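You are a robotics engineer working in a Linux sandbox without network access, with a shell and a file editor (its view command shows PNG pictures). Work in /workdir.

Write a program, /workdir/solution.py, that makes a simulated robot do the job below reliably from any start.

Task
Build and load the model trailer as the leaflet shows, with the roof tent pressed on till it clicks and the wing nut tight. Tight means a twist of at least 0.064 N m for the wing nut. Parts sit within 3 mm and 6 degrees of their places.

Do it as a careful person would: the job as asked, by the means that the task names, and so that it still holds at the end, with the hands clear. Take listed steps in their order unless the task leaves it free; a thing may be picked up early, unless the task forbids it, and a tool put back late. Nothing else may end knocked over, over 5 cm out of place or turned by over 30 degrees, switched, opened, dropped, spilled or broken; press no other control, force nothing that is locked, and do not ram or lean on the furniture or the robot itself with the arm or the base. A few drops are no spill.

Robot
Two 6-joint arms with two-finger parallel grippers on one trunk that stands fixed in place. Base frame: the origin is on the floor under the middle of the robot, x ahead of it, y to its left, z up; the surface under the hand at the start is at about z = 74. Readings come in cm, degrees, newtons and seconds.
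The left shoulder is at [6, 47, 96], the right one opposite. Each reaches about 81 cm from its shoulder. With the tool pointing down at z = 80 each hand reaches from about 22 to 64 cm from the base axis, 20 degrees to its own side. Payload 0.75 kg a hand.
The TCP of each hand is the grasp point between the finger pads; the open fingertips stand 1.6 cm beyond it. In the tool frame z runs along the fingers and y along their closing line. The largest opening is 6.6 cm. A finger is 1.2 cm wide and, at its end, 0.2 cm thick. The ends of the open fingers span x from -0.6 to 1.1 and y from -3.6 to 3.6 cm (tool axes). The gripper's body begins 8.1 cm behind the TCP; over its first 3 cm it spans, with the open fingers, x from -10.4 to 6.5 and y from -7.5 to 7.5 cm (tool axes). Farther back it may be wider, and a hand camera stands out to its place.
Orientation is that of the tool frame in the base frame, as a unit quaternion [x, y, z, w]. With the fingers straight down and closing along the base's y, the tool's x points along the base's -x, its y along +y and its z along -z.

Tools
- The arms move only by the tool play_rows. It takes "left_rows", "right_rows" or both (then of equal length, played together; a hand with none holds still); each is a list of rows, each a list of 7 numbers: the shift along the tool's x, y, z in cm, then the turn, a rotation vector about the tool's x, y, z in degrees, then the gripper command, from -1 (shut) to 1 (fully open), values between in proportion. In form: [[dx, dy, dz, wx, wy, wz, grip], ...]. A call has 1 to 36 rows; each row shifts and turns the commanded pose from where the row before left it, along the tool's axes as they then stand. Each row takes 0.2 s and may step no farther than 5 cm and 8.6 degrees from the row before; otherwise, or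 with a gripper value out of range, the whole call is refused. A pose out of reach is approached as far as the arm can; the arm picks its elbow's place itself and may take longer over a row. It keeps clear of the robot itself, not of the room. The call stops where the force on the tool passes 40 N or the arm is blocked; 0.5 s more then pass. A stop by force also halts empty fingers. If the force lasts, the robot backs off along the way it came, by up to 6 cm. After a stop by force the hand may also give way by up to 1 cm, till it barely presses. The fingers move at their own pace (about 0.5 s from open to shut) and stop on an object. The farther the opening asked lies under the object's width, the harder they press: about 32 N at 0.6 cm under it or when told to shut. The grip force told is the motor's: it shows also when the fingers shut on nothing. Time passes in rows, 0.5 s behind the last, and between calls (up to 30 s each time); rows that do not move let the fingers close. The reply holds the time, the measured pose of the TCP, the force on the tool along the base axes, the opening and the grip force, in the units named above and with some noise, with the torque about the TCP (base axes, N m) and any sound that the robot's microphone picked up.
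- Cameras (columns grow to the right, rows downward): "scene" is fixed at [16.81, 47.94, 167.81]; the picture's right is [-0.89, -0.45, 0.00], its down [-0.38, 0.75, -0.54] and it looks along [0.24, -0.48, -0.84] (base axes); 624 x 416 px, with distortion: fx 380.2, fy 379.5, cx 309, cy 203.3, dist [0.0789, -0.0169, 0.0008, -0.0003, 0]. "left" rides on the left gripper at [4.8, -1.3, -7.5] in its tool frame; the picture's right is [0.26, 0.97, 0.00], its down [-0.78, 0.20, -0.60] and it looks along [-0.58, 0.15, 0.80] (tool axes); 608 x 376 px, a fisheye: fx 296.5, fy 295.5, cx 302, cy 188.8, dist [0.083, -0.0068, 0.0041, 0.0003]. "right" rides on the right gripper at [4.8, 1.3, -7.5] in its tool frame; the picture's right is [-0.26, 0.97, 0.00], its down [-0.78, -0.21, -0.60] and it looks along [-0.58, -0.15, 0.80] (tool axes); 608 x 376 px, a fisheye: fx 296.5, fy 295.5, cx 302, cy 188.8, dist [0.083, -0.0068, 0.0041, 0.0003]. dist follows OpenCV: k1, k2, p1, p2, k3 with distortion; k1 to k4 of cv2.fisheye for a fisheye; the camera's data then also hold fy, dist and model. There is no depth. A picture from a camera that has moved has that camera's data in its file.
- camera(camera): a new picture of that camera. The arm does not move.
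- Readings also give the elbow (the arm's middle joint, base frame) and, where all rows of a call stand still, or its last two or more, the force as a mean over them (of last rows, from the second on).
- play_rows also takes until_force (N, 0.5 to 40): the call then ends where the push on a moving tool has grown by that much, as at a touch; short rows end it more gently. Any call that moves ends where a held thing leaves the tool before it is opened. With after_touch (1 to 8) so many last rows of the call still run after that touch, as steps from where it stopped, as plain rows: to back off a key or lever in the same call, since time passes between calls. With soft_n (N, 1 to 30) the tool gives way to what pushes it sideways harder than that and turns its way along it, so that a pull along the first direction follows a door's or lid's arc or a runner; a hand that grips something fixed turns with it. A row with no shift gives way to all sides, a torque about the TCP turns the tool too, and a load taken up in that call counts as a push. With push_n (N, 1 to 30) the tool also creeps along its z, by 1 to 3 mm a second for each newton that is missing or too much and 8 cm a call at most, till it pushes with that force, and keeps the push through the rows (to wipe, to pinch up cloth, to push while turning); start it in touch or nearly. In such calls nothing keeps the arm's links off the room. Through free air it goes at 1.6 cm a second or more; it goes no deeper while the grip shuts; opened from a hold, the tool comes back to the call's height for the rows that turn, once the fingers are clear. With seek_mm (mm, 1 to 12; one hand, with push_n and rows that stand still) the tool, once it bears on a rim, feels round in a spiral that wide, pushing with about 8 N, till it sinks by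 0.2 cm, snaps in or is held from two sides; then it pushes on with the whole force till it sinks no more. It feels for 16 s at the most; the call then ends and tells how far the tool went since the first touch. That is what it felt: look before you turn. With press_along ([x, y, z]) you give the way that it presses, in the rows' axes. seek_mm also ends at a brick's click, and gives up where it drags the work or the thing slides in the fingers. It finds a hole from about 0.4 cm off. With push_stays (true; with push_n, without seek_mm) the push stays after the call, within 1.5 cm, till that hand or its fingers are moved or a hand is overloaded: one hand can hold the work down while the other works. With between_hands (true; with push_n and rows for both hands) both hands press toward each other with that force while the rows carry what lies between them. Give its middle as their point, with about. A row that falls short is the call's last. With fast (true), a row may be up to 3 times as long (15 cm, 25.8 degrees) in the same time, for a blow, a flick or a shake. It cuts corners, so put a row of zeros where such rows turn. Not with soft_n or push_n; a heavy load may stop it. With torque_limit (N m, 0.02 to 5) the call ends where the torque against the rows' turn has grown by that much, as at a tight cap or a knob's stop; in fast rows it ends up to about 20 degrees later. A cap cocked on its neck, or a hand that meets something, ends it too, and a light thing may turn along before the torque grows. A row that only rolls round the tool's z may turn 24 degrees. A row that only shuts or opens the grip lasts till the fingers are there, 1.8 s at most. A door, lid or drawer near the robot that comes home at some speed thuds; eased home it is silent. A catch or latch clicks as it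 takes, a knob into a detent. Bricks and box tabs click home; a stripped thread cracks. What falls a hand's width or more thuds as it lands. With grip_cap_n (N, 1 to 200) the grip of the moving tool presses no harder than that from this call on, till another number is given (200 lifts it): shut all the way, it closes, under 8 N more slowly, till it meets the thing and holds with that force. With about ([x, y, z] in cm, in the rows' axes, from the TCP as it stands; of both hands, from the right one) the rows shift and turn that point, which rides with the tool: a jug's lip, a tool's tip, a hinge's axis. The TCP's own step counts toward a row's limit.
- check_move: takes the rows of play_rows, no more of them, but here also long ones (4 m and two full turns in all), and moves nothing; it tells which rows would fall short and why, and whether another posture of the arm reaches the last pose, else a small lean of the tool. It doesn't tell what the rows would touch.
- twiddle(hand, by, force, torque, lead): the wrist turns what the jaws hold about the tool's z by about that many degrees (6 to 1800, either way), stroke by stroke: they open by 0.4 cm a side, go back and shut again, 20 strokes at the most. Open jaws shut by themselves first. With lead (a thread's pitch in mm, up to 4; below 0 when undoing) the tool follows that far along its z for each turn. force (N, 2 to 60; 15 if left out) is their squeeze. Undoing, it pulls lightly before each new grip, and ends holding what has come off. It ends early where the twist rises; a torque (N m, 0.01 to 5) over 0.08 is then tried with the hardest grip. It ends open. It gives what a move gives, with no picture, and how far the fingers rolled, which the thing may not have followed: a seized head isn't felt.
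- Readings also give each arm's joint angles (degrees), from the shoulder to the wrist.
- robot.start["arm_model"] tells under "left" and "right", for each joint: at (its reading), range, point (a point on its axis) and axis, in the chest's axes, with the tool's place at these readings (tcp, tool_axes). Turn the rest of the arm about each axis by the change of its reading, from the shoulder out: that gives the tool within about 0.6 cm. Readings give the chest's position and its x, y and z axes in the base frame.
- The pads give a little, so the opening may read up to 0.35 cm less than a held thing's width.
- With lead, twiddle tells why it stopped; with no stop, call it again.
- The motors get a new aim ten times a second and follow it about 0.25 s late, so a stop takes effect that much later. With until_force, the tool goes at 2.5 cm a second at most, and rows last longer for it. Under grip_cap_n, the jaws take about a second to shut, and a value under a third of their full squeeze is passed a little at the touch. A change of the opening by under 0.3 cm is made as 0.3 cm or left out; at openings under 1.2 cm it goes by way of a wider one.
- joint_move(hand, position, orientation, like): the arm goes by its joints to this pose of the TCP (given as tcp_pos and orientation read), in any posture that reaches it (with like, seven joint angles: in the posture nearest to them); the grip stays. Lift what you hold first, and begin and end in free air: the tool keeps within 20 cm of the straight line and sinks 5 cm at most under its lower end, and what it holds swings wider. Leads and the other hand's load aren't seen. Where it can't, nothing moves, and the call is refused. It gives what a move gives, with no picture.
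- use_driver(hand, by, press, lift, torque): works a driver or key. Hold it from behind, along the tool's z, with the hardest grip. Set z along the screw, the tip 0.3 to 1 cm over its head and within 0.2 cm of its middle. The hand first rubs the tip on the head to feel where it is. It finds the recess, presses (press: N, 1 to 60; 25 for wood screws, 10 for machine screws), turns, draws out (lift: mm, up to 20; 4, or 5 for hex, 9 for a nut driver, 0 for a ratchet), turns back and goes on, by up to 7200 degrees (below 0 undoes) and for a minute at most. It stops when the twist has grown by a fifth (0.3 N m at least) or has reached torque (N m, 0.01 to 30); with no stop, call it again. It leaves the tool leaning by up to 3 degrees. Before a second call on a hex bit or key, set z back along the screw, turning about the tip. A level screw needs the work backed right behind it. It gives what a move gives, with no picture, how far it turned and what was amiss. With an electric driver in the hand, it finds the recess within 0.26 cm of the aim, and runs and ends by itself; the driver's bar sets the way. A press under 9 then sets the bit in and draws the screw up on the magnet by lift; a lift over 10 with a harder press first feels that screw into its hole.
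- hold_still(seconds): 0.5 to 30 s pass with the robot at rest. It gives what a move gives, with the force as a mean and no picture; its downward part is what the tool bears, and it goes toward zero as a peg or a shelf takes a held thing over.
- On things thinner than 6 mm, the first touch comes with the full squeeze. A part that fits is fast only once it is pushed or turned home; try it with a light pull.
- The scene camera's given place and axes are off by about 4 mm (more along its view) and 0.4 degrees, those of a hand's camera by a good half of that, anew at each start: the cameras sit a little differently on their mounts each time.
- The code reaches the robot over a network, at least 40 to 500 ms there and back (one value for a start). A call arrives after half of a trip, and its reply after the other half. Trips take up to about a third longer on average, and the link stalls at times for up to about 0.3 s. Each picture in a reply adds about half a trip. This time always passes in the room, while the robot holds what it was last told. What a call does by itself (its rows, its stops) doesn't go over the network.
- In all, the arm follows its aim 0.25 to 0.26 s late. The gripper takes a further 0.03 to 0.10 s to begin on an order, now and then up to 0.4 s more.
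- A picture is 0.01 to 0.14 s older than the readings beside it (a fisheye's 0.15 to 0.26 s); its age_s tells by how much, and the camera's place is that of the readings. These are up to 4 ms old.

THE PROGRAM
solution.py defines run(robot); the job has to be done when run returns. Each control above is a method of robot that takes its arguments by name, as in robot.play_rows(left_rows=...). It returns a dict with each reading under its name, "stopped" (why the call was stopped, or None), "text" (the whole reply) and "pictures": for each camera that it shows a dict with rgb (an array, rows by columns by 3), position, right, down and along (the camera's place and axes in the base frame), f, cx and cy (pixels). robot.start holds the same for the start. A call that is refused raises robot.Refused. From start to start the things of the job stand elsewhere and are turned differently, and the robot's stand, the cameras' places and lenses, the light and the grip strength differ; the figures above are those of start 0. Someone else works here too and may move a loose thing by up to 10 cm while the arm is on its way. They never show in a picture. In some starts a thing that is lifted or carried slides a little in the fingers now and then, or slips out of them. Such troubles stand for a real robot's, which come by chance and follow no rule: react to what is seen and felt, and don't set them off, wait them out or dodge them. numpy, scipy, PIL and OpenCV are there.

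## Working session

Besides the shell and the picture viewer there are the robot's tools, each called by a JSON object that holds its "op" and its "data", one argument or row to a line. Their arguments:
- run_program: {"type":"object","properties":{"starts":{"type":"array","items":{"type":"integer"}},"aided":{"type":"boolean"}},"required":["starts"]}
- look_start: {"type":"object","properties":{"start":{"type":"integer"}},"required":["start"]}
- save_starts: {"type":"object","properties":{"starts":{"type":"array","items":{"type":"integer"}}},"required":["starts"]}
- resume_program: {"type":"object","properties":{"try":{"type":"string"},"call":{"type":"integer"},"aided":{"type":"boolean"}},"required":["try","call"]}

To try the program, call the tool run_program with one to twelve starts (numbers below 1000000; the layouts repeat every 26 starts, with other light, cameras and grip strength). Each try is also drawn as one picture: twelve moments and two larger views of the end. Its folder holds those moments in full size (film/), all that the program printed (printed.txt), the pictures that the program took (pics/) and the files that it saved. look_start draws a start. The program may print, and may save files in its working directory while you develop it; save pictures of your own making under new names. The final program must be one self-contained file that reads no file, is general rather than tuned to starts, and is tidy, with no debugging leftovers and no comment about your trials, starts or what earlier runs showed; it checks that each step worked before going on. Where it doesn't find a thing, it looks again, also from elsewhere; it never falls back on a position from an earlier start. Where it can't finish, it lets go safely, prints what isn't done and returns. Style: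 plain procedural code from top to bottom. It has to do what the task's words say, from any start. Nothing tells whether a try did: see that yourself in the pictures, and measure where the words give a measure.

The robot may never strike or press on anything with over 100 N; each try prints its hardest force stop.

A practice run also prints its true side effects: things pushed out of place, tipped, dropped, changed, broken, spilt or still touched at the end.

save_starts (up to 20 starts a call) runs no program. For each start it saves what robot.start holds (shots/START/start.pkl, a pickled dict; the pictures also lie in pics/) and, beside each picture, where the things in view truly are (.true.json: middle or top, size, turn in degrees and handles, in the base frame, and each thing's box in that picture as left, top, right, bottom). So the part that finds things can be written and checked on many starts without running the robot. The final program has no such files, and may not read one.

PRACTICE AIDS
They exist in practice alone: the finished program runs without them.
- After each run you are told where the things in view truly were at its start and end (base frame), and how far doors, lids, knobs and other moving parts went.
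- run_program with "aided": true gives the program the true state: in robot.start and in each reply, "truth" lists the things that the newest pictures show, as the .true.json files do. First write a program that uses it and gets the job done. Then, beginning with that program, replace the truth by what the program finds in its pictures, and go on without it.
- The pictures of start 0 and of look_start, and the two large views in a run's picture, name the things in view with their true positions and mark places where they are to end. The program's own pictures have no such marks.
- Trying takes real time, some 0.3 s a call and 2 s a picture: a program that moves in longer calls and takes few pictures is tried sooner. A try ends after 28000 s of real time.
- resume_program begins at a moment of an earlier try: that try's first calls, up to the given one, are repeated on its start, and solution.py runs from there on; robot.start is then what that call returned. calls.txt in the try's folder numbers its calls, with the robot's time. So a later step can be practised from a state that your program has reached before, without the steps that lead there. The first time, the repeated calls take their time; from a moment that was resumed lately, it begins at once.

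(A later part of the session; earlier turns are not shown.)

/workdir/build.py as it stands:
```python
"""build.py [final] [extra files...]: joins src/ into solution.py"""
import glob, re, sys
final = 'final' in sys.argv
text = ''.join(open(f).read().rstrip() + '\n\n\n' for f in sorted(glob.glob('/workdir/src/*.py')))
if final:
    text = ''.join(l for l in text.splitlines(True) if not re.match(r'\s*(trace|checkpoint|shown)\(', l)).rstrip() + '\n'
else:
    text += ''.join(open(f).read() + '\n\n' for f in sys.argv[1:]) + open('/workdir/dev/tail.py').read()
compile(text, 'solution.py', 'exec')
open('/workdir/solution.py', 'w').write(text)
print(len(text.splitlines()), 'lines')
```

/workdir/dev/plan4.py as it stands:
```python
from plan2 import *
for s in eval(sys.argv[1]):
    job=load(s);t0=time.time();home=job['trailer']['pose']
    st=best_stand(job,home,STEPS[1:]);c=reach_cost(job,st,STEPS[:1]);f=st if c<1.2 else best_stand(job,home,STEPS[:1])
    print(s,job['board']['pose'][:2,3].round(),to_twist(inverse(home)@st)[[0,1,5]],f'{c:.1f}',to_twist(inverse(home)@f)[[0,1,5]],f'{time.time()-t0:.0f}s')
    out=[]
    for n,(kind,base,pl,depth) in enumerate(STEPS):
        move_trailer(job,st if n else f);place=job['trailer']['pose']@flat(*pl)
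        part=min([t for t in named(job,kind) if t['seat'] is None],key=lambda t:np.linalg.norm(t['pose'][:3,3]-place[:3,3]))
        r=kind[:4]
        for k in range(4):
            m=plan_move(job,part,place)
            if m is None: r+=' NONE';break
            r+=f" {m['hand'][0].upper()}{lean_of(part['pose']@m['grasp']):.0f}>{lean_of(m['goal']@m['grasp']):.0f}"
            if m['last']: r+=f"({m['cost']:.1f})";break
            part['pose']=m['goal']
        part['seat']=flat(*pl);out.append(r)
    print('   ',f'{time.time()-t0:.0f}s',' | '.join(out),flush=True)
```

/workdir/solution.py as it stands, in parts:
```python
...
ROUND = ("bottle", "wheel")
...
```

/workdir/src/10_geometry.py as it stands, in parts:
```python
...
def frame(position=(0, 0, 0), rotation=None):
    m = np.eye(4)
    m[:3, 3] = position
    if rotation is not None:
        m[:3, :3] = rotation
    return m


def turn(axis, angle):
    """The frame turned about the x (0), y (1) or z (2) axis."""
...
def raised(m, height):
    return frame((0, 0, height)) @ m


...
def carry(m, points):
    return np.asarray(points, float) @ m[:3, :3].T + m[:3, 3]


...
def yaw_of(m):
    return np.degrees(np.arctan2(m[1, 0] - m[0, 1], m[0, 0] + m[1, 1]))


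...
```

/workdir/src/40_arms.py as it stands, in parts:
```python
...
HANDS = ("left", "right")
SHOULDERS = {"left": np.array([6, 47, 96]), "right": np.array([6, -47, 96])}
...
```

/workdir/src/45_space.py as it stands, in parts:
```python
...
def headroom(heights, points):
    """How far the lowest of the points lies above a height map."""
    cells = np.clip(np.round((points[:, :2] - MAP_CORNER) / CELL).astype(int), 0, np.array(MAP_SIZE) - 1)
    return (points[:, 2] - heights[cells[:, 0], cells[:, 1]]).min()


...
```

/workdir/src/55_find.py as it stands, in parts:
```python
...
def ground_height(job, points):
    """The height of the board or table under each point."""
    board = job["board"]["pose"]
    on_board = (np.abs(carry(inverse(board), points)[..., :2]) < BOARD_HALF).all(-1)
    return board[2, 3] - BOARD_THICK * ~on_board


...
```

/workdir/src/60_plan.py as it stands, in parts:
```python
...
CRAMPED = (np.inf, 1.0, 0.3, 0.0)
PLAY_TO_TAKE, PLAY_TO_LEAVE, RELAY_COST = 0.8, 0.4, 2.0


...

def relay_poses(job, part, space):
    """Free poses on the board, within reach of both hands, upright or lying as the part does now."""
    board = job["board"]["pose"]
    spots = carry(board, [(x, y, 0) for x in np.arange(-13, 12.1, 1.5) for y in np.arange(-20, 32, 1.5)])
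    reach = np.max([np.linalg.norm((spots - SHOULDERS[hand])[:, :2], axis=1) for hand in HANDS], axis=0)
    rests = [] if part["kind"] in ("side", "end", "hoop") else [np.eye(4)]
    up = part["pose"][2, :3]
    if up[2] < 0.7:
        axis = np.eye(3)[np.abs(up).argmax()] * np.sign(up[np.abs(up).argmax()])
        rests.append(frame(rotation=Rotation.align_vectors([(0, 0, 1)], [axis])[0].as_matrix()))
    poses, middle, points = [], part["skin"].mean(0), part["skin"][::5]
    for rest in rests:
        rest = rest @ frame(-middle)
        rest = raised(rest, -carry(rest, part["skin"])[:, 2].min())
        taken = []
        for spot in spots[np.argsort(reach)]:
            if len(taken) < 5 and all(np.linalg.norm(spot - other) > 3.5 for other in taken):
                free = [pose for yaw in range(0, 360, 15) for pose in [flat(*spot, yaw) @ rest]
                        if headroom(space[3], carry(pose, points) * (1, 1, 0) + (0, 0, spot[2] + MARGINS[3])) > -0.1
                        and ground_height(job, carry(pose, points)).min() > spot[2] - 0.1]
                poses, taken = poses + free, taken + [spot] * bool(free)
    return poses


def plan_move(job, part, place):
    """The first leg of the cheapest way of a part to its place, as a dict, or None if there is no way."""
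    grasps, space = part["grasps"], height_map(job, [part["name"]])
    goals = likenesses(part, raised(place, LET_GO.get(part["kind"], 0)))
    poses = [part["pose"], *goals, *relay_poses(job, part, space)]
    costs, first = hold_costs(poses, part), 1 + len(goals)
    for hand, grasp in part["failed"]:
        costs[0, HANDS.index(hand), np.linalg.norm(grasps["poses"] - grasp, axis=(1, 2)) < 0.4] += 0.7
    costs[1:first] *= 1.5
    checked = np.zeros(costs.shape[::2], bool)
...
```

View /workdir/v/a.png

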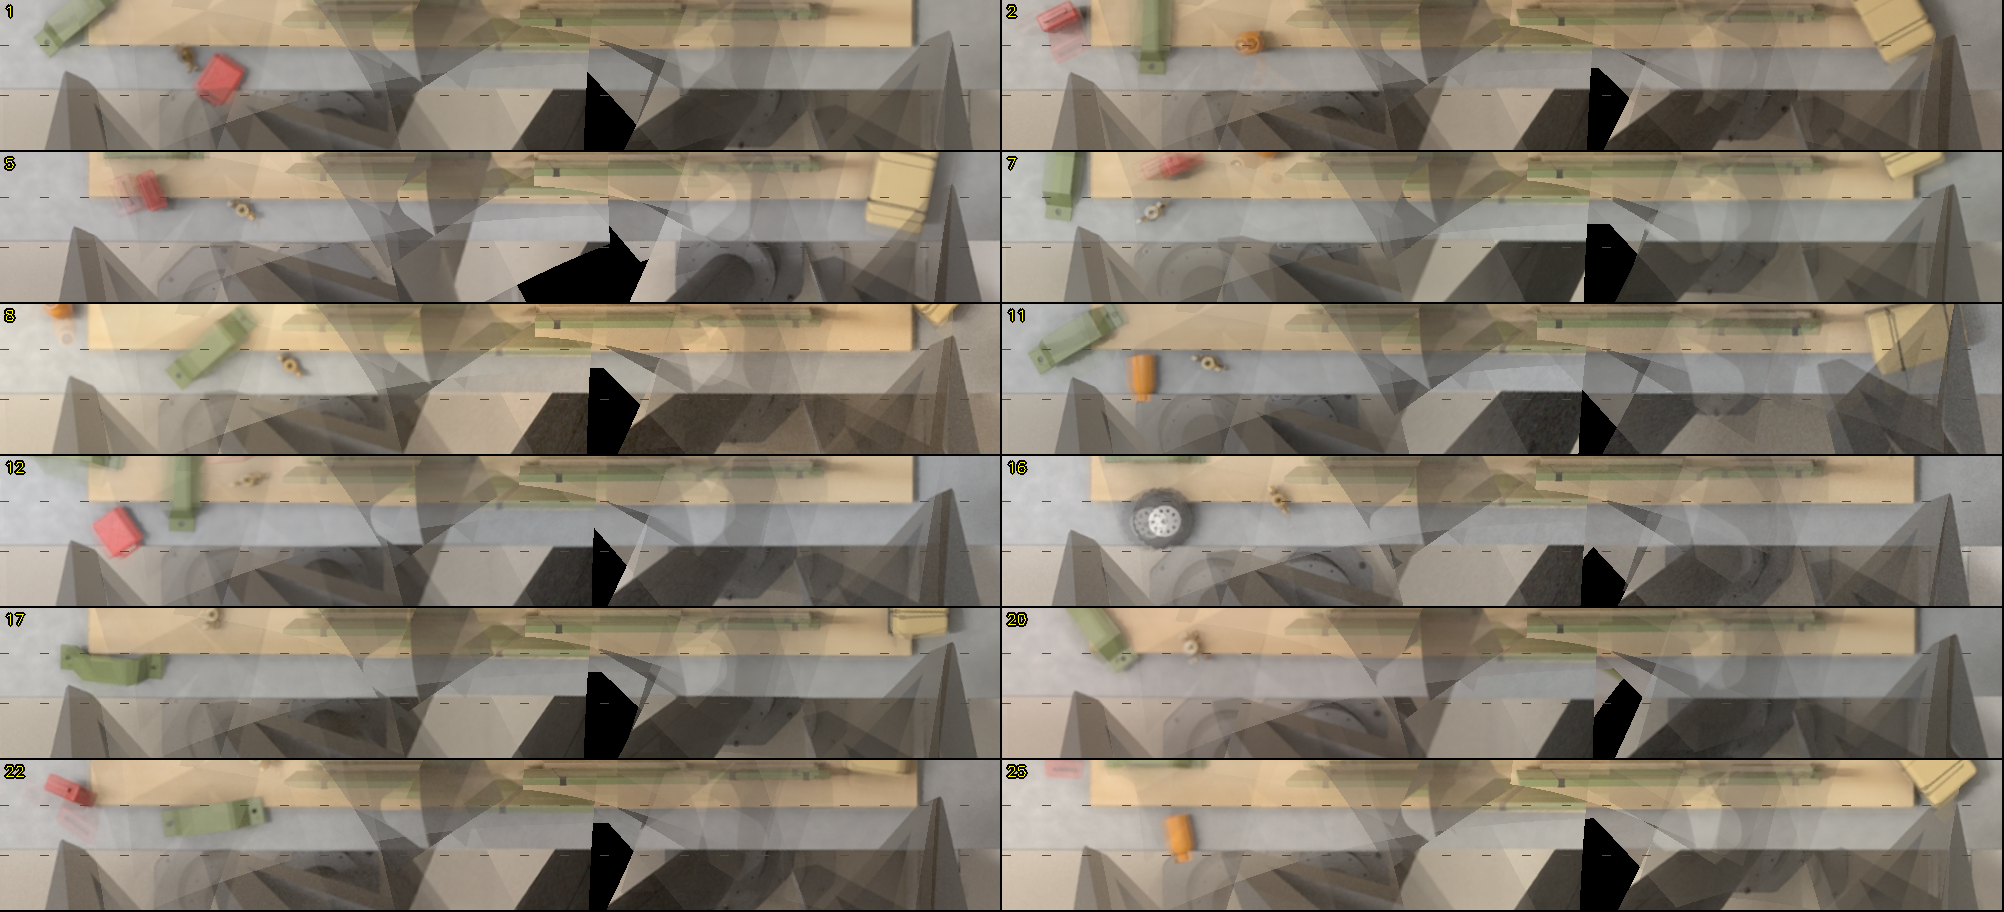

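```bash
cd /workdir; python3 - <<'EOF'
p='src/60_plan.py';s=open(p).read()
a=s.index('def relay_poses');b=s.index('def plan_move')
s=s[:a]+'''def relay_poses(job, part, space):
    """Free poses for a part, upright or lying as it does now: some where both hands reach, some near it."""
    board, up = job["board"]["pose"], part["pose"][2, :3]
    lanes = np.r_[np.arange(-12.5, 13, 1.5), [] if part["kind"] in ROUND else STRIP]
    spots = carry(board, [(x, y, 0) for x in lanes for y in np.arange(-38.5, 39, 1.5)])
    spots[:, 2] = ground_height(job, spots)
    shared = np.max([np.linalg.norm((spots - SHOULDERS[hand])[:, :2], axis=1) for hand in HANDS], axis=0)
    near = np.linalg.norm(spots - part["pose"][:3, 3], axis=1) + 99 * (spots[:, 2] < board[2, 3])
    rests = [] if part["kind"] in ("side", "end", "hoop") else [np.eye(4)]
    if up[2] < 0.7:
        axis = np.eye(3)[np.abs(up).argmax()] * np.sign(up[np.abs(up).argmax()])
        rests.append(frame(rotation=Rotation.align_vectors([(0, 0, 1)], [axis])[0].as_matrix()))
    poses = []
    for rest in rests:
        rest = rest @ frame(-part["skin"].mean(0))
        rest = raised(rest, -carry(rest, part["skin"])[:, 2].min())
        turned = [turn(2, yaw_of(board) + yaw) @ rest for yaw in range(0, 360, 15)]
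        outlines = [carry(pose, part["skin"][::3]) * (1, 1, 0) for pose in turned]
        for order, count in ((shared, 4), (near, 2)):
            taken = []
            for spot in spots[np.argsort(order)]:
                level = 2 if spot[2] == board[2, 3] else 0
                if any(np.linalg.norm(spot - other) < 4 for other in taken) or headroom(space[level], spot[None]) < -0.7:
                    continue
                free = [frame(spot) @ pose for pose, outline in zip(turned, outlines)
                        if headroom(space[level], spot + outline) > -0.7 and ground_height(job, spot + outline).min() == spot[2]]
                poses, taken = poses + free, taken + [spot] * bool(free)
                if len(taken) == count:
                    break
    return poses


'''+s[b:]
s=s.replace('PLAY_TO_TAKE, PLAY_TO_LEAVE, RELAY_COST = 0.8, 0.4, 2.0','PLAY_TO_TAKE, PLAY_TO_LEAVE, RELAY_COST = 0.8, 0.4, 2.0\nSTRIP = -18.9  # the middle of the strip of table in front of the board')
open(p,'w').write(s)
EOF
cd dev; (python3 plan4.py "[1,7,16,2,8,11]" > /tmp/a.txt & python3 plan4.py "[5,20,25,12,17,22]" > /tmp/b.txt; wait); cat /tmp/a.txt /tmp/b.txt
```

```text
1 [46. -1.] [-4.31 -1.98  5.  ] 0.3 [-4.31 -1.98  5.  ] 1s
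    21s mudg L0>0 R20>20(1.7) | mudg L19>25(1.8) | tank L26>30(2.1) | cool L3>0 R0>0(0.5) | ches L6>5 R0>0(0.6) | can L8>10 L50>40(2.9) | can L4>5(0.0) | bott L4>5(0.3) | side R15>15(0.4) | side R10>10(0.9) | end R10>10(2.0) | end R1>0(0.3) | hoop R20>20(0.7) | hoop R0>0(0.0) | rack R0>0(0.6) | whee L14>15 R15>15(0.6) | tent R10>10(0.6) | nut L19>10 R0>0(0.6)
7 [ 46. -12.] [-4.29 -2.03  0.  ] 0.0 [-4.29 -2.03  0.  ] 1s
    13s mudg L1>5 R0>0(1.0) | mudg L0>0 R0>0(1.0) | tank L24>30 R5>5(0.0) | cool L6>5 R0>0(0.5) | ches L21>20 R5>5(0.3) | can L0>0 R10>10(0.2) | can L29>30(1.2) | bott R25>25(1.1) | side R0>0(0.0) | side R0>0(0.0) | end R5>5(1.4) | end R1>0(0.3) | hoop R0>0(0.0) | hoop R0>0(0.0) | rack R0>0(0.6) | whee L1>0 R5>5(0.0) | tent R1>0(0.0) | nut L0>0 R0>0(0.6)
16 [51. -6.] [-4.31 -1.97  5.  ] 0.9 [-4.31 -1.97  5.  ] 1s
    12s mudg L2>0 R30>30(3.2) | mudg L1>5 R0>0(1.0) | tank NONE | cool L23>35 R0>0(0.5) | ches L21>20 R0>0(0.6) | can L33>35(1.7) | can L20>20(0.8) | bott L25>25(1.8) | side R20>20(0.8) | side R5>5(0.6) | end R10>10(2.0) | end R1>0(0.3) | hoop R20>20(0.6) | hoop R0>0(0.0) | rack R0>0(0.6) | whee L8>20 R15>15(0.6) | tent R14>15(0.7) | nut L0>0 R0>0(0.6)
2 [46. -1.] [-4.32 -1.96  5.  ] 0.3 [-4.32 -1.96  5.  ] 1s
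    14s mudg L1>0 R20>20(1.7) | mudg L19>25(1.8) | tank L20>20(1.3) | cool L2>0 R0>0(0.5) | ches L5>5 R10>10(0.7) | can L8>10(0.2) | can L7>5(0.1) | bott L0>0(0.3) | side R15>15(0.4) | side R5>5(1.0) | end R10>10(2.0) | end R1>0(0.3) | hoop R20>20(0.7) | hoop R0>0(0.0) | rack R0>0(0.6) | whee L11>10 R10>10(0.4) | tent R10>10(0.5) | nut L0>0 R0>0(0.6)
8 [46. -2.] [-4.28 -2.03  5.  ] 0.2 [-4.28 -2.03  5.  ] 1s
    12s mudg L1>5 R15>15(1.5) | mudg L30>30(2.1) | tank L12>25(1.3) | cool L23>40(2.5) | ches L7>5 R0>0(0.6) | can L15>15(0.3) | can L11>5(0.1) | bott L5>5(0.4) | side R10>10(0.3) | side L15>15(1.1) | end R10>10(1.9) | end R1>0(0.3) | hoop R20>20(0.6) | hoop R1>0(0.0) | rack R0>0(0.6) | whee L14>15 R15>15(0.6) | tent R7>10(0.4) | nut L1>0 R0>0(0.6)
11 [ 46. -12.] [-4.3  -2.01  0.  ] 0.0 [-4.3  -2.01  0.  ] 1s
    11s mudg L0>0 R0>0(1.0) | mudg L1>5 R0>0(1.0) | tank L20>20 R0>0(0.0) | cool L28>35 R0>0(0.5) | ches L20>20 R0>0(0.3) | can L3>0 R10>10(0.1) | can L25>25(1.0) | bott L45>45(3.5) | side R0>0(0.0) | side R0>0(0.0) | end R5>5(1.4) | end R0>0(0.3) | hoop R0>0(0.0) | hoop R0>0(0.0) | rack R1>0(0.6) | whee L4>5 R5>5(0.0) | tent R10>0(0.1) | nut L10>10 R0>0(0.6)
5 [56. -2.] [-5.21 -1.97  0.  ] 9.0 [ -4.31  -0.98 -20.  ] 2s
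    14s mudg L1>0 R35>35(3.2) | mudg L15>15 R0>0(1.0) | tank L31>45 R30>30(1.7) | cool L20>20 R20>20(1.4) | ches L26>25 R10>10(0.7) | can L35>35(2.3) | can L26>25(1.0) | bott L40>40(2.3) | side R30>30(3.0) | side R15>15(1.5) | end NONE | end R5>5(0.3) | hoop R30>30(2.3) | hoop R5>5(0.1) | rack R10>10(0.9) | whee L19>20 R15>15(0.6) | tent R36>35(2.3) | nut L1>0 R15>15(1.0)
20 [51. -2.] [-5.17 -2.08  5.  ] 0.8 [-5.17 -2.08  5.  ] 2s
    19s mudg L0>0 R30>30(3.1) | mudg L29>35(2.7) | tank L24>35 R10>10(0.5) | cool L35>50 R5>5(0.6) | ches L15>15 R0>0(0.6) | can L24>25(0.8) | can L9>10(0.2) | bott L15>15(0.9) | side R15>15(1.0) | side R5>5(1.3) | end R20>20(2.2) | end R0>0(0.3) | hoop R15>15(1.0) | hoop R0>0(0.0) | rack R0>0(0.6) | whee L14>15 R15>15(1.3) | tent R20>20(0.9) | nut L0>0 R5>5(0.6)
25 [46. -2.] [-4.27 -2.06  5.  ] 0.3 [-4.27 -2.06  5.  ] 1s
    14s mudg L1>0 R20>20(1.6) | mudg L30>30(2.2) | tank L24>25(1.4) | cool L20>20 R0>0(0.5) | ches L5>5 R0>0(0.6) | can L15>15(0.3) | can L4>5(0.0) | bott L41>50(4.0) | side R15>15(0.3) | side R5>5(1.0) | end R10>10(2.0) | end R1>0(0.3) | hoop R20>20(0.6) | hoop R0>0(0.0) | rack R0>0(0.6) | whee L14>15 R15>15(0.6) | tent R9>10(0.5) | nut L1>0 R0>0(0.6)
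12 [46. -2.] [-4.27 -2.06  5.  ] 0.2 [-4.27 -2.06  5.  ] 1s
    15s mudg L1>5 R15>15(1.4) | mudg L25>30(2.0) | tank L24>25(1.4) | cool L21>20 R0>0(0.5) | ches L5>5 R0>0(0.6) | can L16>15(0.3) | can L41>50(3.5) | bott L4>5(0.4) | side R10>10(0.2) | side R20>20(1.1) | end R10>10(1.8) | end R1>0(0.3) | hoop R19>20(0.5) | hoop R0>0(0.0) | rack R0>0(0.6) | whee L14>15 R15>15(0.6) | tent R9>10(0.4) | nut L0>0 R0>0(0.6)
17 [46. -2.] [-4.3 -2.   5. ] 0.3 [-4.3 -2.   5. ] 1s
    13s mudg L0>0 R20>20(1.6) | mudg L36>30(2.5) | tank L25>25(1.3) | cool L1>0 R0>0(0.5) | ches L5>5 R0>0(0.6) | can L14>15(0.3) | can L5>5(0.0) | bott L5>5(0.3) | side R15>15(0.3) | side L15>15(1.1) | end R15>15(2.0) | end R1>0(0.3) | hoop R20>20(0.7) | hoop R0>0(0.0) | rack R0>0(0.6) | whee L14>15 R15>15(0.6) | tent R20>10(0.7) | nut L0>0 R0>0(0.6)
22 [47. -1.] [-4.31 -1.97  5.  ] 0.4 [-4.31 -1.97  5.  ] 1s
    14s mudg L1>5 R20>20(1.8) | mudg L24>30(2.0) | tank L24>25(1.4) | cool L25>25 R0>0(0.5) | ches L5>5 R5>5(0.6) | can L13>15(0.3) | can L11>10(0.2) | bott L4>5(0.3) | side R15>15(0.4) | side L20>20(1.1) | end R10>10(2.1) | end R1>0(0.3) | hoop R19>20(0.7) | hoop R1>0(0.0) | rack R1>0(0.6) | whee L14>15 R15>15(0.6) | tent R10>10(0.6) | nut L1>0 R0>0(0.6)
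```

```bash
cd /workdir; python3 build.py
```

```text
1952 lines
```

{"op": "run_program", "data": {
  "starts": [2,7,8,20]
}}

```text
start 2: the program ran to its end; ended at 395 s after 195 calls; force stops 0; side effects: none; picture: runs/013_start2/film.png
truly, at the start (base frame, cm): model water tank middle [66.5, 32.2, 75.9], turned -159.0 degrees; model cool box middle [57.0, 27.7, 76.6], turned -90.0 degrees; model tool chest middle [57.0, 20.4, 76.4], turned -90.0 degrees; model gas bottle middle [30.0, 23.3, 77.1], turned 99.0 degrees; model fuel can middle [32.1, 41.8, 76.2], turned 117.0 degrees; model mudguard middle [41.5, 32.7, 76.0], turned -90.0 degrees; long side panel middle [33.5, 9.2, 77.0], turned -90.0 degrees; short end panel middle [38.0, -29.3, 77.0], turned -90.0 degrees; rack hoop middle [47.8, -27.3, 79.8], turned -90.0 degrees; model fuel can middle [49.0, 28.9, 77.1], turned -90.0 degrees; model mudguard middle [31.7, 33.0, 75.6], turned -2.0 degrees; long side panel middle [33.5, -11.8, 77.0], turned -90.0 degrees; short end panel middle [33.0, -29.3, 77.0], turned -90.0 degrees; rack hoop middle [43.0, -27.3, 79.8], turned -90.0 degrees; roof rack middle [56.5, -30.8, 77.6], turned -90.0 degrees; trailer spare wheel middle [40.5, 22.7, 76.1], turned -90.0 degrees
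truly, at the end (base frame, cm): model water tank middle [66.5, 32.2, 75.9], turned -159.0 degrees; model cool box middle [57.0, 27.7, 76.6], turned -90.0 degrees; model tool chest middle [57.0, 20.4, 76.4], turned -90.0 degrees; model gas bottle middle [30.0, 23.3, 77.1], turned 99.0 degrees; model fuel can middle [32.1, 41.8, 76.2], turned 117.0 degrees; model mudguard middle [54.9, -9.5, 80.4], turned -84.0 degrees; long side panel middle [33.5, 9.2, 77.0], turned -90.0 degrees; short end panel middle [38.0, -29.3, 77.0], turned -90.0 degrees; rack hoop middle [47.8, -27.3, 79.8], turned -90.0 degrees; model fuel can middle [49.0, 28.9, 77.1], turned -90.0 degrees; model mudguard middle [27.0, 0.6, 75.5], turned 75.0 degrees; long side panel middle [33.5, -11.8, 77.0], turned -90.0 degrees; short end panel middle [33.0, -29.3, 77.0], turned -90.0 degrees; rack hoop middle [43.0, -27.3, 79.8], turned -90.0 degrees; roof rack middle [56.5, -30.8, 77.6], turned -90.0 degrees; trailer spare wheel middle [40.5, 22.7, 76.1], turned -90.0 degrees
began 06:19:08
Not done: mudguard 1
ended 06:24:34 calls 195 real 325 in robot 234 cpu 68

start 7: the program ran to its end; ended at 1340 s after 752 calls; force stops 0; side effects: trailer nut is still touched; picture: runs/013_start7/film.png
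truly, at the start (base frame, cm): model water tank middle [65.2, 21.0, 76.5], turned 52.0 degrees; model cool box middle [57.0, 17.7, 76.6], turned -90.0 degrees; model tool chest middle [57.0, 10.4, 76.4], turned -90.0 degrees; model gas bottle middle [34.5, 11.7, 77.1], turned -11.0 degrees; model fuel can middle [32.6, 20.9, 77.1], turned 114.0 degrees; model mudguard middle [41.7, 30.4, 75.6], turned 81.0 degrees; long side panel middle [33.5, -0.8, 77.0], turned -90.0 degrees; short end panel middle [38.0, -39.3, 77.0], turned -90.0 degrees; rack hoop middle [47.8, -37.3, 79.8], turned -90.0 degrees; model fuel can middle [48.6, 31.1, 76.2], turned 146.0 degrees; model mudguard middle [32.5, 31.9, 75.1], turned -7.0 degrees; long side panel middle [33.5, -21.8, 77.0], turned -90.0 degrees; short end panel middle [33.0, -39.3, 77.0], turned -90.0 degrees; rack hoop middle [43.0, -37.3, 79.8], turned -90.0 degrees; roof rack middle [56.5, -40.8, 77.6], turned -90.0 degrees; trailer spare wheel middle [40.5, 12.7, 76.1], turned -90.0 degrees
truly, at the end (base frame, cm): model water tank middle [46.8, -13.4, 83.0], turned 92.0 degrees; model cool box middle [47.0, -18.9, 82.8], turned -88.0 degrees; model tool chest middle [47.2, -24.6, 82.6], turned 92.0 degrees; model gas bottle middle [46.3, -4.0, 82.7], turned -38.0 degrees; model fuel can middle [49.2, -6.1, 82.7], turned -88.0 degrees; model mudguard middle [55.0, -19.6, 80.4], turned -88.0 degrees; long side panel middle [41.3, -19.1, 81.9], turned -88.0 degrees; short end panel middle [46.5, -9.6, 81.9], turned 2.0 degrees; rack hoop middle [46.6, -9.7, 84.7], turned 2.0 degrees; model fuel can middle [43.8, -6.4, 82.7], turned -88.0 degrees; model mudguard middle [38.9, -20.3, 80.4], turned -88.0 degrees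; long side panel middle [52.5, -18.7, 81.9], turned -88.0 degrees; short end panel middle [47.2, -28.3, 81.9], turned -178.0 degrees; rack hoop middle [47.3, -28.5, 84.7], turned 2.0 degrees; roof rack middle [47.1, -19.2, 90.3], turned -88.0 degrees; trailer spare wheel middle [47.3, -24.4, 90.1], turned 138.0 degrees
began 06:19:10
ended 06:44:42 calls 752 real 1532 in robot 1394 cpu 115

start 8: the program ran to its end; ended at 290 s after 133 calls; force stops 0; side effects: none; picture: runs/013_start8/film.png
truly, at the start (base frame, cm): model water tank middle [63.8, 34.4, 76.6], turned -13.0 degrees; model cool box middle [64.6, 24.6, 76.2], turned 10.0 degrees; model tool chest middle [57.0, 20.4, 76.4], turned -90.0 degrees; model gas bottle middle [33.5, 41.9, 76.2], turned 90.0 degrees; model fuel can middle [46.7, 40.9, 76.7], turned -77.0 degrees; model mudguard middle [41.5, 32.7, 76.0], turned -90.0 degrees; long side panel middle [33.5, 9.2, 77.0], turned -90.0 degrees; short end panel middle [38.0, -29.3, 77.0], turned -90.0 degrees; rack hoop middle [47.8, -27.3, 79.8], turned -90.0 degrees; model fuel can middle [49.0, 28.9, 77.1], turned -90.0 degrees; model mudguard middle [29.8, 27.1, 75.6], turned -49.0 degrees; long side panel middle [33.5, -11.8, 77.0], turned -90.0 degrees; short end panel middle [33.0, -29.3, 77.0], turned -90.0 degrees; rack hoop middle [43.0, -27.3, 79.8], turned -90.0 degrees; roof rack middle [56.5, -30.8, 77.6], turned -90.0 degrees; trailer spare wheel middle [40.5, 22.7, 76.1], turned -90.0 degrees
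truly, at the end (base frame, cm): model water tank middle [63.8, 34.4, 76.6], turned -13.0 degrees; model cool box middle [64.6, 24.6, 76.2], turned 10.0 degrees; model tool chest middle [57.0, 20.4, 76.4], turned -90.0 degrees; model gas bottle middle [33.5, 41.9, 76.2], turned 90.0 degrees; model mudguard middle [26.9, -4.0, 75.5], turned 74.0 degrees; long side panel middle [33.5, 9.2, 77.0], turned -90.0 degrees; short end panel middle [38.0, -29.3, 77.0], turned -90.0 degrees; rack hoop middle [47.8, -27.3, 79.8], turned -90.0 degrees; model fuel can middle [49.0, 28.9, 77.1], turned -90.0 degrees; model mudguard middle [29.8, 27.1, 75.6], turned -49.0 degrees; long side panel middle [33.5, -11.8, 77.0], turned -90.0 degrees; short end panel middle [33.0, -29.3, 77.0], turned -90.0 degrees; rack hoop middle [43.0, -27.3, 79.8], turned -90.0 degrees; roof rack middle [56.5, -30.8, 77.6], turned -90.0 degrees; trailer spare wheel middle [40.5, 22.7, 76.1], turned -90.0 degrees; wing nut middle [28.1, 19.3, 74.8], turned -42.0 degrees
began 06:19:10
Not done: mudguard 0
ended 06:23:36 calls 133 real 267 in robot 170 cpu 71

start 20: the program ran to its end; ended at 146 s after 54 calls; force stops 0; side effects: none; picture: runs/013_start20/film.png
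truly, at the start (base frame, cm): model water tank middle [69.8, 34.7, 76.5], turned -87.0 degrees; model cool box middle [69.4, 21.6, 76.2], turned -173.0 degrees; model tool chest middle [62.0, 20.4, 76.4], turned -90.0 degrees; model gas bottle middle [54.0, 23.2, 77.1], turned -90.0 degrees; model fuel can middle [51.1, 36.5, 77.1], turned 118.0 degrees; model mudguard middle [46.5, 32.7, 76.0], turned -90.0 degrees; long side panel middle [38.5, 9.2, 77.0], turned -90.0 degrees; short end panel middle [43.0, -29.3, 77.0], turned -90.0 degrees; rack hoop middle [52.8, -27.3, 79.8], turned -90.0 degrees; model fuel can middle [54.0, 28.9, 77.1], turned -90.0 degrees; model mudguard middle [37.4, 38.6, 75.6], turned -142.0 degrees; long side panel middle [38.5, -11.8, 77.0], turned -90.0 degrees; short end panel middle [38.0, -29.3, 77.0], turned -90.0 degrees; rack hoop middle [48.0, -27.3, 79.8], turned -90.0 degrees; roof rack middle [61.5, -30.8, 77.6], turned -90.0 degrees; trailer spare wheel middle [45.5, 22.7, 76.1], turned -90.0 degrees
truly, at the end (base frame, cm): model water tank middle [69.8, 34.7, 76.5], turned -87.0 degrees; model cool box middle [69.4, 21.6, 76.2], turned -173.0 degrees; model tool chest middle [62.0, 20.4, 76.4], turned -90.0 degrees; model gas bottle middle [54.0, 23.2, 77.1], turned -90.0 degrees; model fuel can middle [51.1, 36.5, 77.1], turned 118.0 degrees; model mudguard middle [46.5, 32.7, 76.0], turned -90.0 degrees; long side panel middle [38.5, 9.2, 77.0], turned -90.0 degrees; short end panel middle [43.0, -29.3, 77.0], turned -90.0 degrees; rack hoop middle [52.8, -27.3, 79.8], turned -90.0 degrees; model fuel can middle [54.0, 28.9, 77.1], turned -90.0 degrees; model mudguard middle [37.4, 38.6, 75.6], turned -142.0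 degrees; long side panel middle [38.5, -11.8, 77.0], turned -90.0 degrees; short end panel middle [38.0, -29.3, 77.0], turned -90.0 degrees; rack hoop middle [48.0, -27.3, 79.8], turned -90.0 degrees; roof rack middle [61.5, -30.8, 77.6], turned -90.0 degrees; trailer spare wheel middle [45.5, 22.7, 76.1], turned -90.0 degrees
began 06:19:11
Not done: mudguard 0
ended 06:21:52 calls 54 real 161 in robot 81 cpu 53
```

```bash
cd /workdir; for s in 2 8 20; do echo == $s; grep -v -e "try " -e sighting -e survey -e holder -e found runs/013_start$s/trace.txt | cut -c1-200 | tail -45; done
```

```text
== 2
[114]    sight mudguard 2 0.87 143.39 [-0.07 -0.04 -0.2   0.17 -0.13  0.17]
[117]    sight mudguard 2 0.88 149.78 [ 0.02  0.01  0.11  0.54 -0.01 -0.09]
[120]    in [ 0.04  0.07  0.   -0.13 -0.13  0.36]
[121]    shut 2.48 2.60 32.90
[124]    load mudguard 2 0.88 120.34 [-0.   -0.01 -0.04 -0.17 -0.14 -0.3 ]
[126]    down [-0.09 -0.35  0.53 -0.22  0.53  0.38]
[130] MOVE mudguard 2 right True 1.00 2.60 lean 0.00 0.41 [0.4  0.   3.21] [ 39.04 -10.63  79.79] 266.40
[133]    sight mudguard 2 0.44 64.63 [ 0.41  0.39  0.14 -1.23 -1.    0.41]
[140] search mudguard 2 [26.91  0.37 74.77] 0.69 [  27.19    0.5    74.48   16.13  -20.54 -102.71]
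[140] MOVE mudguard 2 right True 1.25 2.60 lean 22.70 0.41 [-0.4   0.    3.21] [ 39.04 -10.63  79.79] 295.30
[143]    sight mudguard 2 0.94 139.89 [-0.09  0.18  0.02  1.71  0.47 -0.39]
[145] NOTE play_rows []
[146]    sight mudguard 2 0.90 126.44 [ 0.02  0.03 -0.    0.24 -0.06  0.05]
[147] NOTE play_rows []
[147]    GRASP FAILED 4.57 2.60 [-0.16 -0.19 -2.58 -0.11  0.16 -0.47]
[150] MOVE mudguard 2 right True 1.67 2.60 lean 26.72 9.88 [0.6  0.   3.12] [ 39.04 -10.63  79.79] 321.50
[152]    sight mudguard 2 0.93 153.04 [-0.14 -0.06  0.1  -0.34 -0.02  0.25]
[154] NOTE play_rows []
[155]    sight mudguard 2 0.89 153.13 [-0.02  0.03  0.02 -0.05 -0.13  0.09]
[156] NOTE play_rows []
[156]    GRASP FAILED 4.57 2.60 [ 0.54  0.11 -2.95 -0.29  0.82 -1.44]
[159] MOVE mudguard 2 right True 1.99 2.60 lean 24.25 0.41 [-0.4   0.    3.21] [ 39.04 -10.63  79.79] 336.30
[161]    sight mudguard 2 0.95 135.08 [ 0.13  0.02 -0.13  0.48  0.26 -0.36]
[163] NOTE play_rows []
[164]    sight mudguard 2 0.89 125.92 [-0.   -0.    0.02  0.08 -0.17 -0.07]
[165] NOTE play_rows []
[165]    GRASP FAILED 4.57 2.60 [-0.12 -0.09 -2.65 -0.83 -0.21 -0.15]
[168] MOVE mudguard 2 right True 2.36 2.60 lean 26.87 9.88 [0.6  0.   3.12] [ 39.04 -10.63  79.79] 350.90
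[170]    sight mudguard 2 0.90 147.87 [-0.15 -0.05  0.09 -0.61  0.04  0.44]
[172] NOTE play_rows []
[173]    sight mudguard 2 0.89 153.81 [ 0.06 -0.04  0.02 -0.   -0.4   0.1 ]
[174] NOTE play_rows []
[174]    GRASP FAILED 4.57 2.60 [ 0.5   0.13 -2.95 -0.45  0.99 -0.59]
[177] MOVE mudguard 2 right True 2.69 2.60 lean 24.21 0.41 [-0.4   0.    3.21] [ 39.04 -10.63  79.79] 365.50
[179]    sight mudguard 2 0.96 135.88 [ 0.1   0.09 -0.14  0.73  0.55 -0.33]
[181] NOTE play_rows []
[182]    sight mudguard 2 0.89 127.28 [-0.01 -0.02  0.02 -0.01 -0.2  -0.06]
[183] NOTE play_rows []
[183]    GRASP FAILED 4.57 2.60 [-0.19  0.07 -2.74 -0.38  0.15 -0.06]
[186] MOVE mudguard 2 right True 3.06 2.60 lean 26.95 9.88 [0.6  0.   3.12] [ 39.04 -10.63  79.79] 380.00
[188]    sight mudguard 2 0.96 158.33 [-0.1  -0.04  0.1  -0.77 -0.05  0.3 ]
[190] NOTE play_rows []
[191]    sight mudguard 2 0.86 147.29 [-0.01  0.01  0.03  0.22 -0.09  0.07]
[192] NOTE play_rows []
[192]    GRASP FAILED 4.57 2.60 [ 0.39  0.24 -2.88 -0.12  0.43 -0.98]
== 8
[64]    load mudguard 2 0.88 112.64 [-0.04 -0.02 -0.05 -0.06  0.33 -0.28]
[66]    down [-0.09 -0.23  0.62 -0.4   0.28  0.15]
[70] MOVE mudguard 2 right True 1.74 2.60 lean 20.00 20.14 [0.77 0.   3.  ] [54.86 -9.63 79.73] 182.20
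[73]    sight mudguard 2 0.37 57.44 [ 0.01 -0.25  0.39 -4.36  0.25 -1.03]
[79] search mudguard 2 [27.03 -4.41 74.72] 0.70 [  27.23   -4.35   74.39   16.48  -21.71 -104.71]
[79] MOVE mudguard 2 right True 2.00 2.60 lean 30.42 20.14 [-0.77  0.    3.  ] [54.86 -9.63 79.73] 206.20
[81]    sight mudguard 2 0.84 141.99 [ 0.12  0.12 -0.08  1.22 -0.18  0.29]
[84]    sight mudguard 2 0.93 155.68 [-0.01  0.   -0.01  0.23  0.02 -0.18]
[85] NOTE play_rows []
[85]    GRASP FAILED 4.61 2.60 [-0.38  0.15 -3.84 -0.85 -2.42 -0.05]
[86] NOTE play_rows []
[88] MOVE mudguard 2 right True 2.06 2.60 lean 31.59 20.14 [0.77 0.   3.  ] [54.86 -9.63 79.73] 226.20
[89] NOTE play_rows []
[90]    sight mudguard 2 0.84 177.63 [-0.07 -0.1   0.05 -0.72  0.6   0.14]
[92] NOTE play_rows []
[93]    sight mudguard 2 0.86 181.71 [-0.01  0.01  0.   -0.02 -0.07 -0.  ]
[94] NOTE play_rows []
[94]    GRASP FAILED 4.58 2.60 [ 0.29  0.63 -6.3  -2.92 -2.87 11.37]
[97] MOVE mudguard 2 right True 2.17 2.60 lean 31.31 20.14 [ 0.02 -0.    3.28] [54.86 -9.63 79.73] 239.90
[98] NOTE play_rows []
[99]    sight mudguard 2 0.91 137.97 [ 0.01  0.02 -0.1   0.63 -0.32 -0.26]
[101] NOTE play_rows []
[102]    sight mudguard 2 0.91 111.09 [ 0.09  0.08 -0.05  0.05 -0.12  0.15]
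[103] NOTE play_rows []
[103]    GRASP FAILED 4.58 2.60 [ -0.06   0.23  -7.11  -0.3    0.73 -34.82]
[106] MOVE mudguard 2 right True 2.74 2.60 lean 31.54 20.14 [-0.77  0.    3.  ] [54.86 -9.63 79.73] 252.90
[108]    sight mudguard 2 0.85 144.50 [-0.01  0.07  0.11  0.06 -0.12  0.01]
[111]    sight mudguard 2 0.91 150.93 [ 0.01 -0.1   0.01  0.11 -0.21 -0.08]
[112] NOTE play_rows []
[112]    GRASP FAILED 4.58 2.60 [-0.35  0.44 -3.93 -1.09 -2.85  0.19]
[113] NOTE play_rows []
[115] MOVE mudguard 2 right True 2.75 2.60 lean 31.54 20.14 [0.77 0.   3.  ] [54.86 -9.63 79.73] 263.70
[116] NOTE play_rows []
[117]    sight mudguard 2 0.81 172.83 [-0.08 -0.08  0.04 -0.91  0.74  0.48]
[119] NOTE play_rows []
[120]    sight mudguard 2 0.87 180.35 [ 0.01  0.03 -0.02  0.36  0.12 -0.12]
[121] NOTE play_rows []
[121]    GRASP FAILED 4.54 2.60 [-0.11  0.96 -6.22 -3.37 -3.92 11.13]
[124] MOVE mudguard 2 right True 2.88 2.60 lean 31.54 20.14 [ 0.02 -0.    3.28] [54.86 -9.63 79.73] 277.40
[125] NOTE play_rows []
[126]    sight mudguard 2 0.92 168.04 [ 0.06  0.07 -0.15  0.62 -0.32 -0.25]
[128] NOTE play_rows []
[129]    sight mudguard 2 0.87 157.38 [ 0.    0.01 -0.02  0.11 -0.13  0.03]
[130] NOTE play_rows []
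[130]    GRASP FAILED 4.54 2.60 [  0.49  -0.01  -7.67   0.17   1.98 -48.9 ]
== 20
[36] calibrated 29 [-1.3   0.57 -0.52  1.98 -0.63 -2.25] [ 0.33 -0.15  0.55 -2.79  1.54  0.35] [50.73 -2.31 74.68  0.    0.   -0.76] [ 4.53 -5.56  6.24  0.    0.   -0.04]
[36] CHECKPOINT 0 time 87.70 real 129.46
[36] draw 5.57 5.00 [ 5.33  1.61  0.    0.    0.   -5.  ]
[39]    trailer 0.72 333.75 [ 0.02 -0.05  0.03  0.12 -0.45  0.1 ]
[42]    trailer 0.81 342.10 [ 0.02 -0.01  0.02 -0.03 -0.07 -0.07]
[46]    in [-0.    0.01  0.22 -0.1   0.02  0.03]
[47]    shut 1.37 1.36 30.80
[48]   drawn [ 0.63 -0.4   0.   -0.09 -0.19  0.51] 1.39 [9.1, 9.6, 0.1]
[54]    trailer 0.70 305.03 [0.06 0.03 0.01 0.3  0.36 0.96]
[54] draw 0.77 1.49 [ 0.69 -0.36  0.02  0.2   0.17  1.47]
[54] NO PLAN mudguard 1
```

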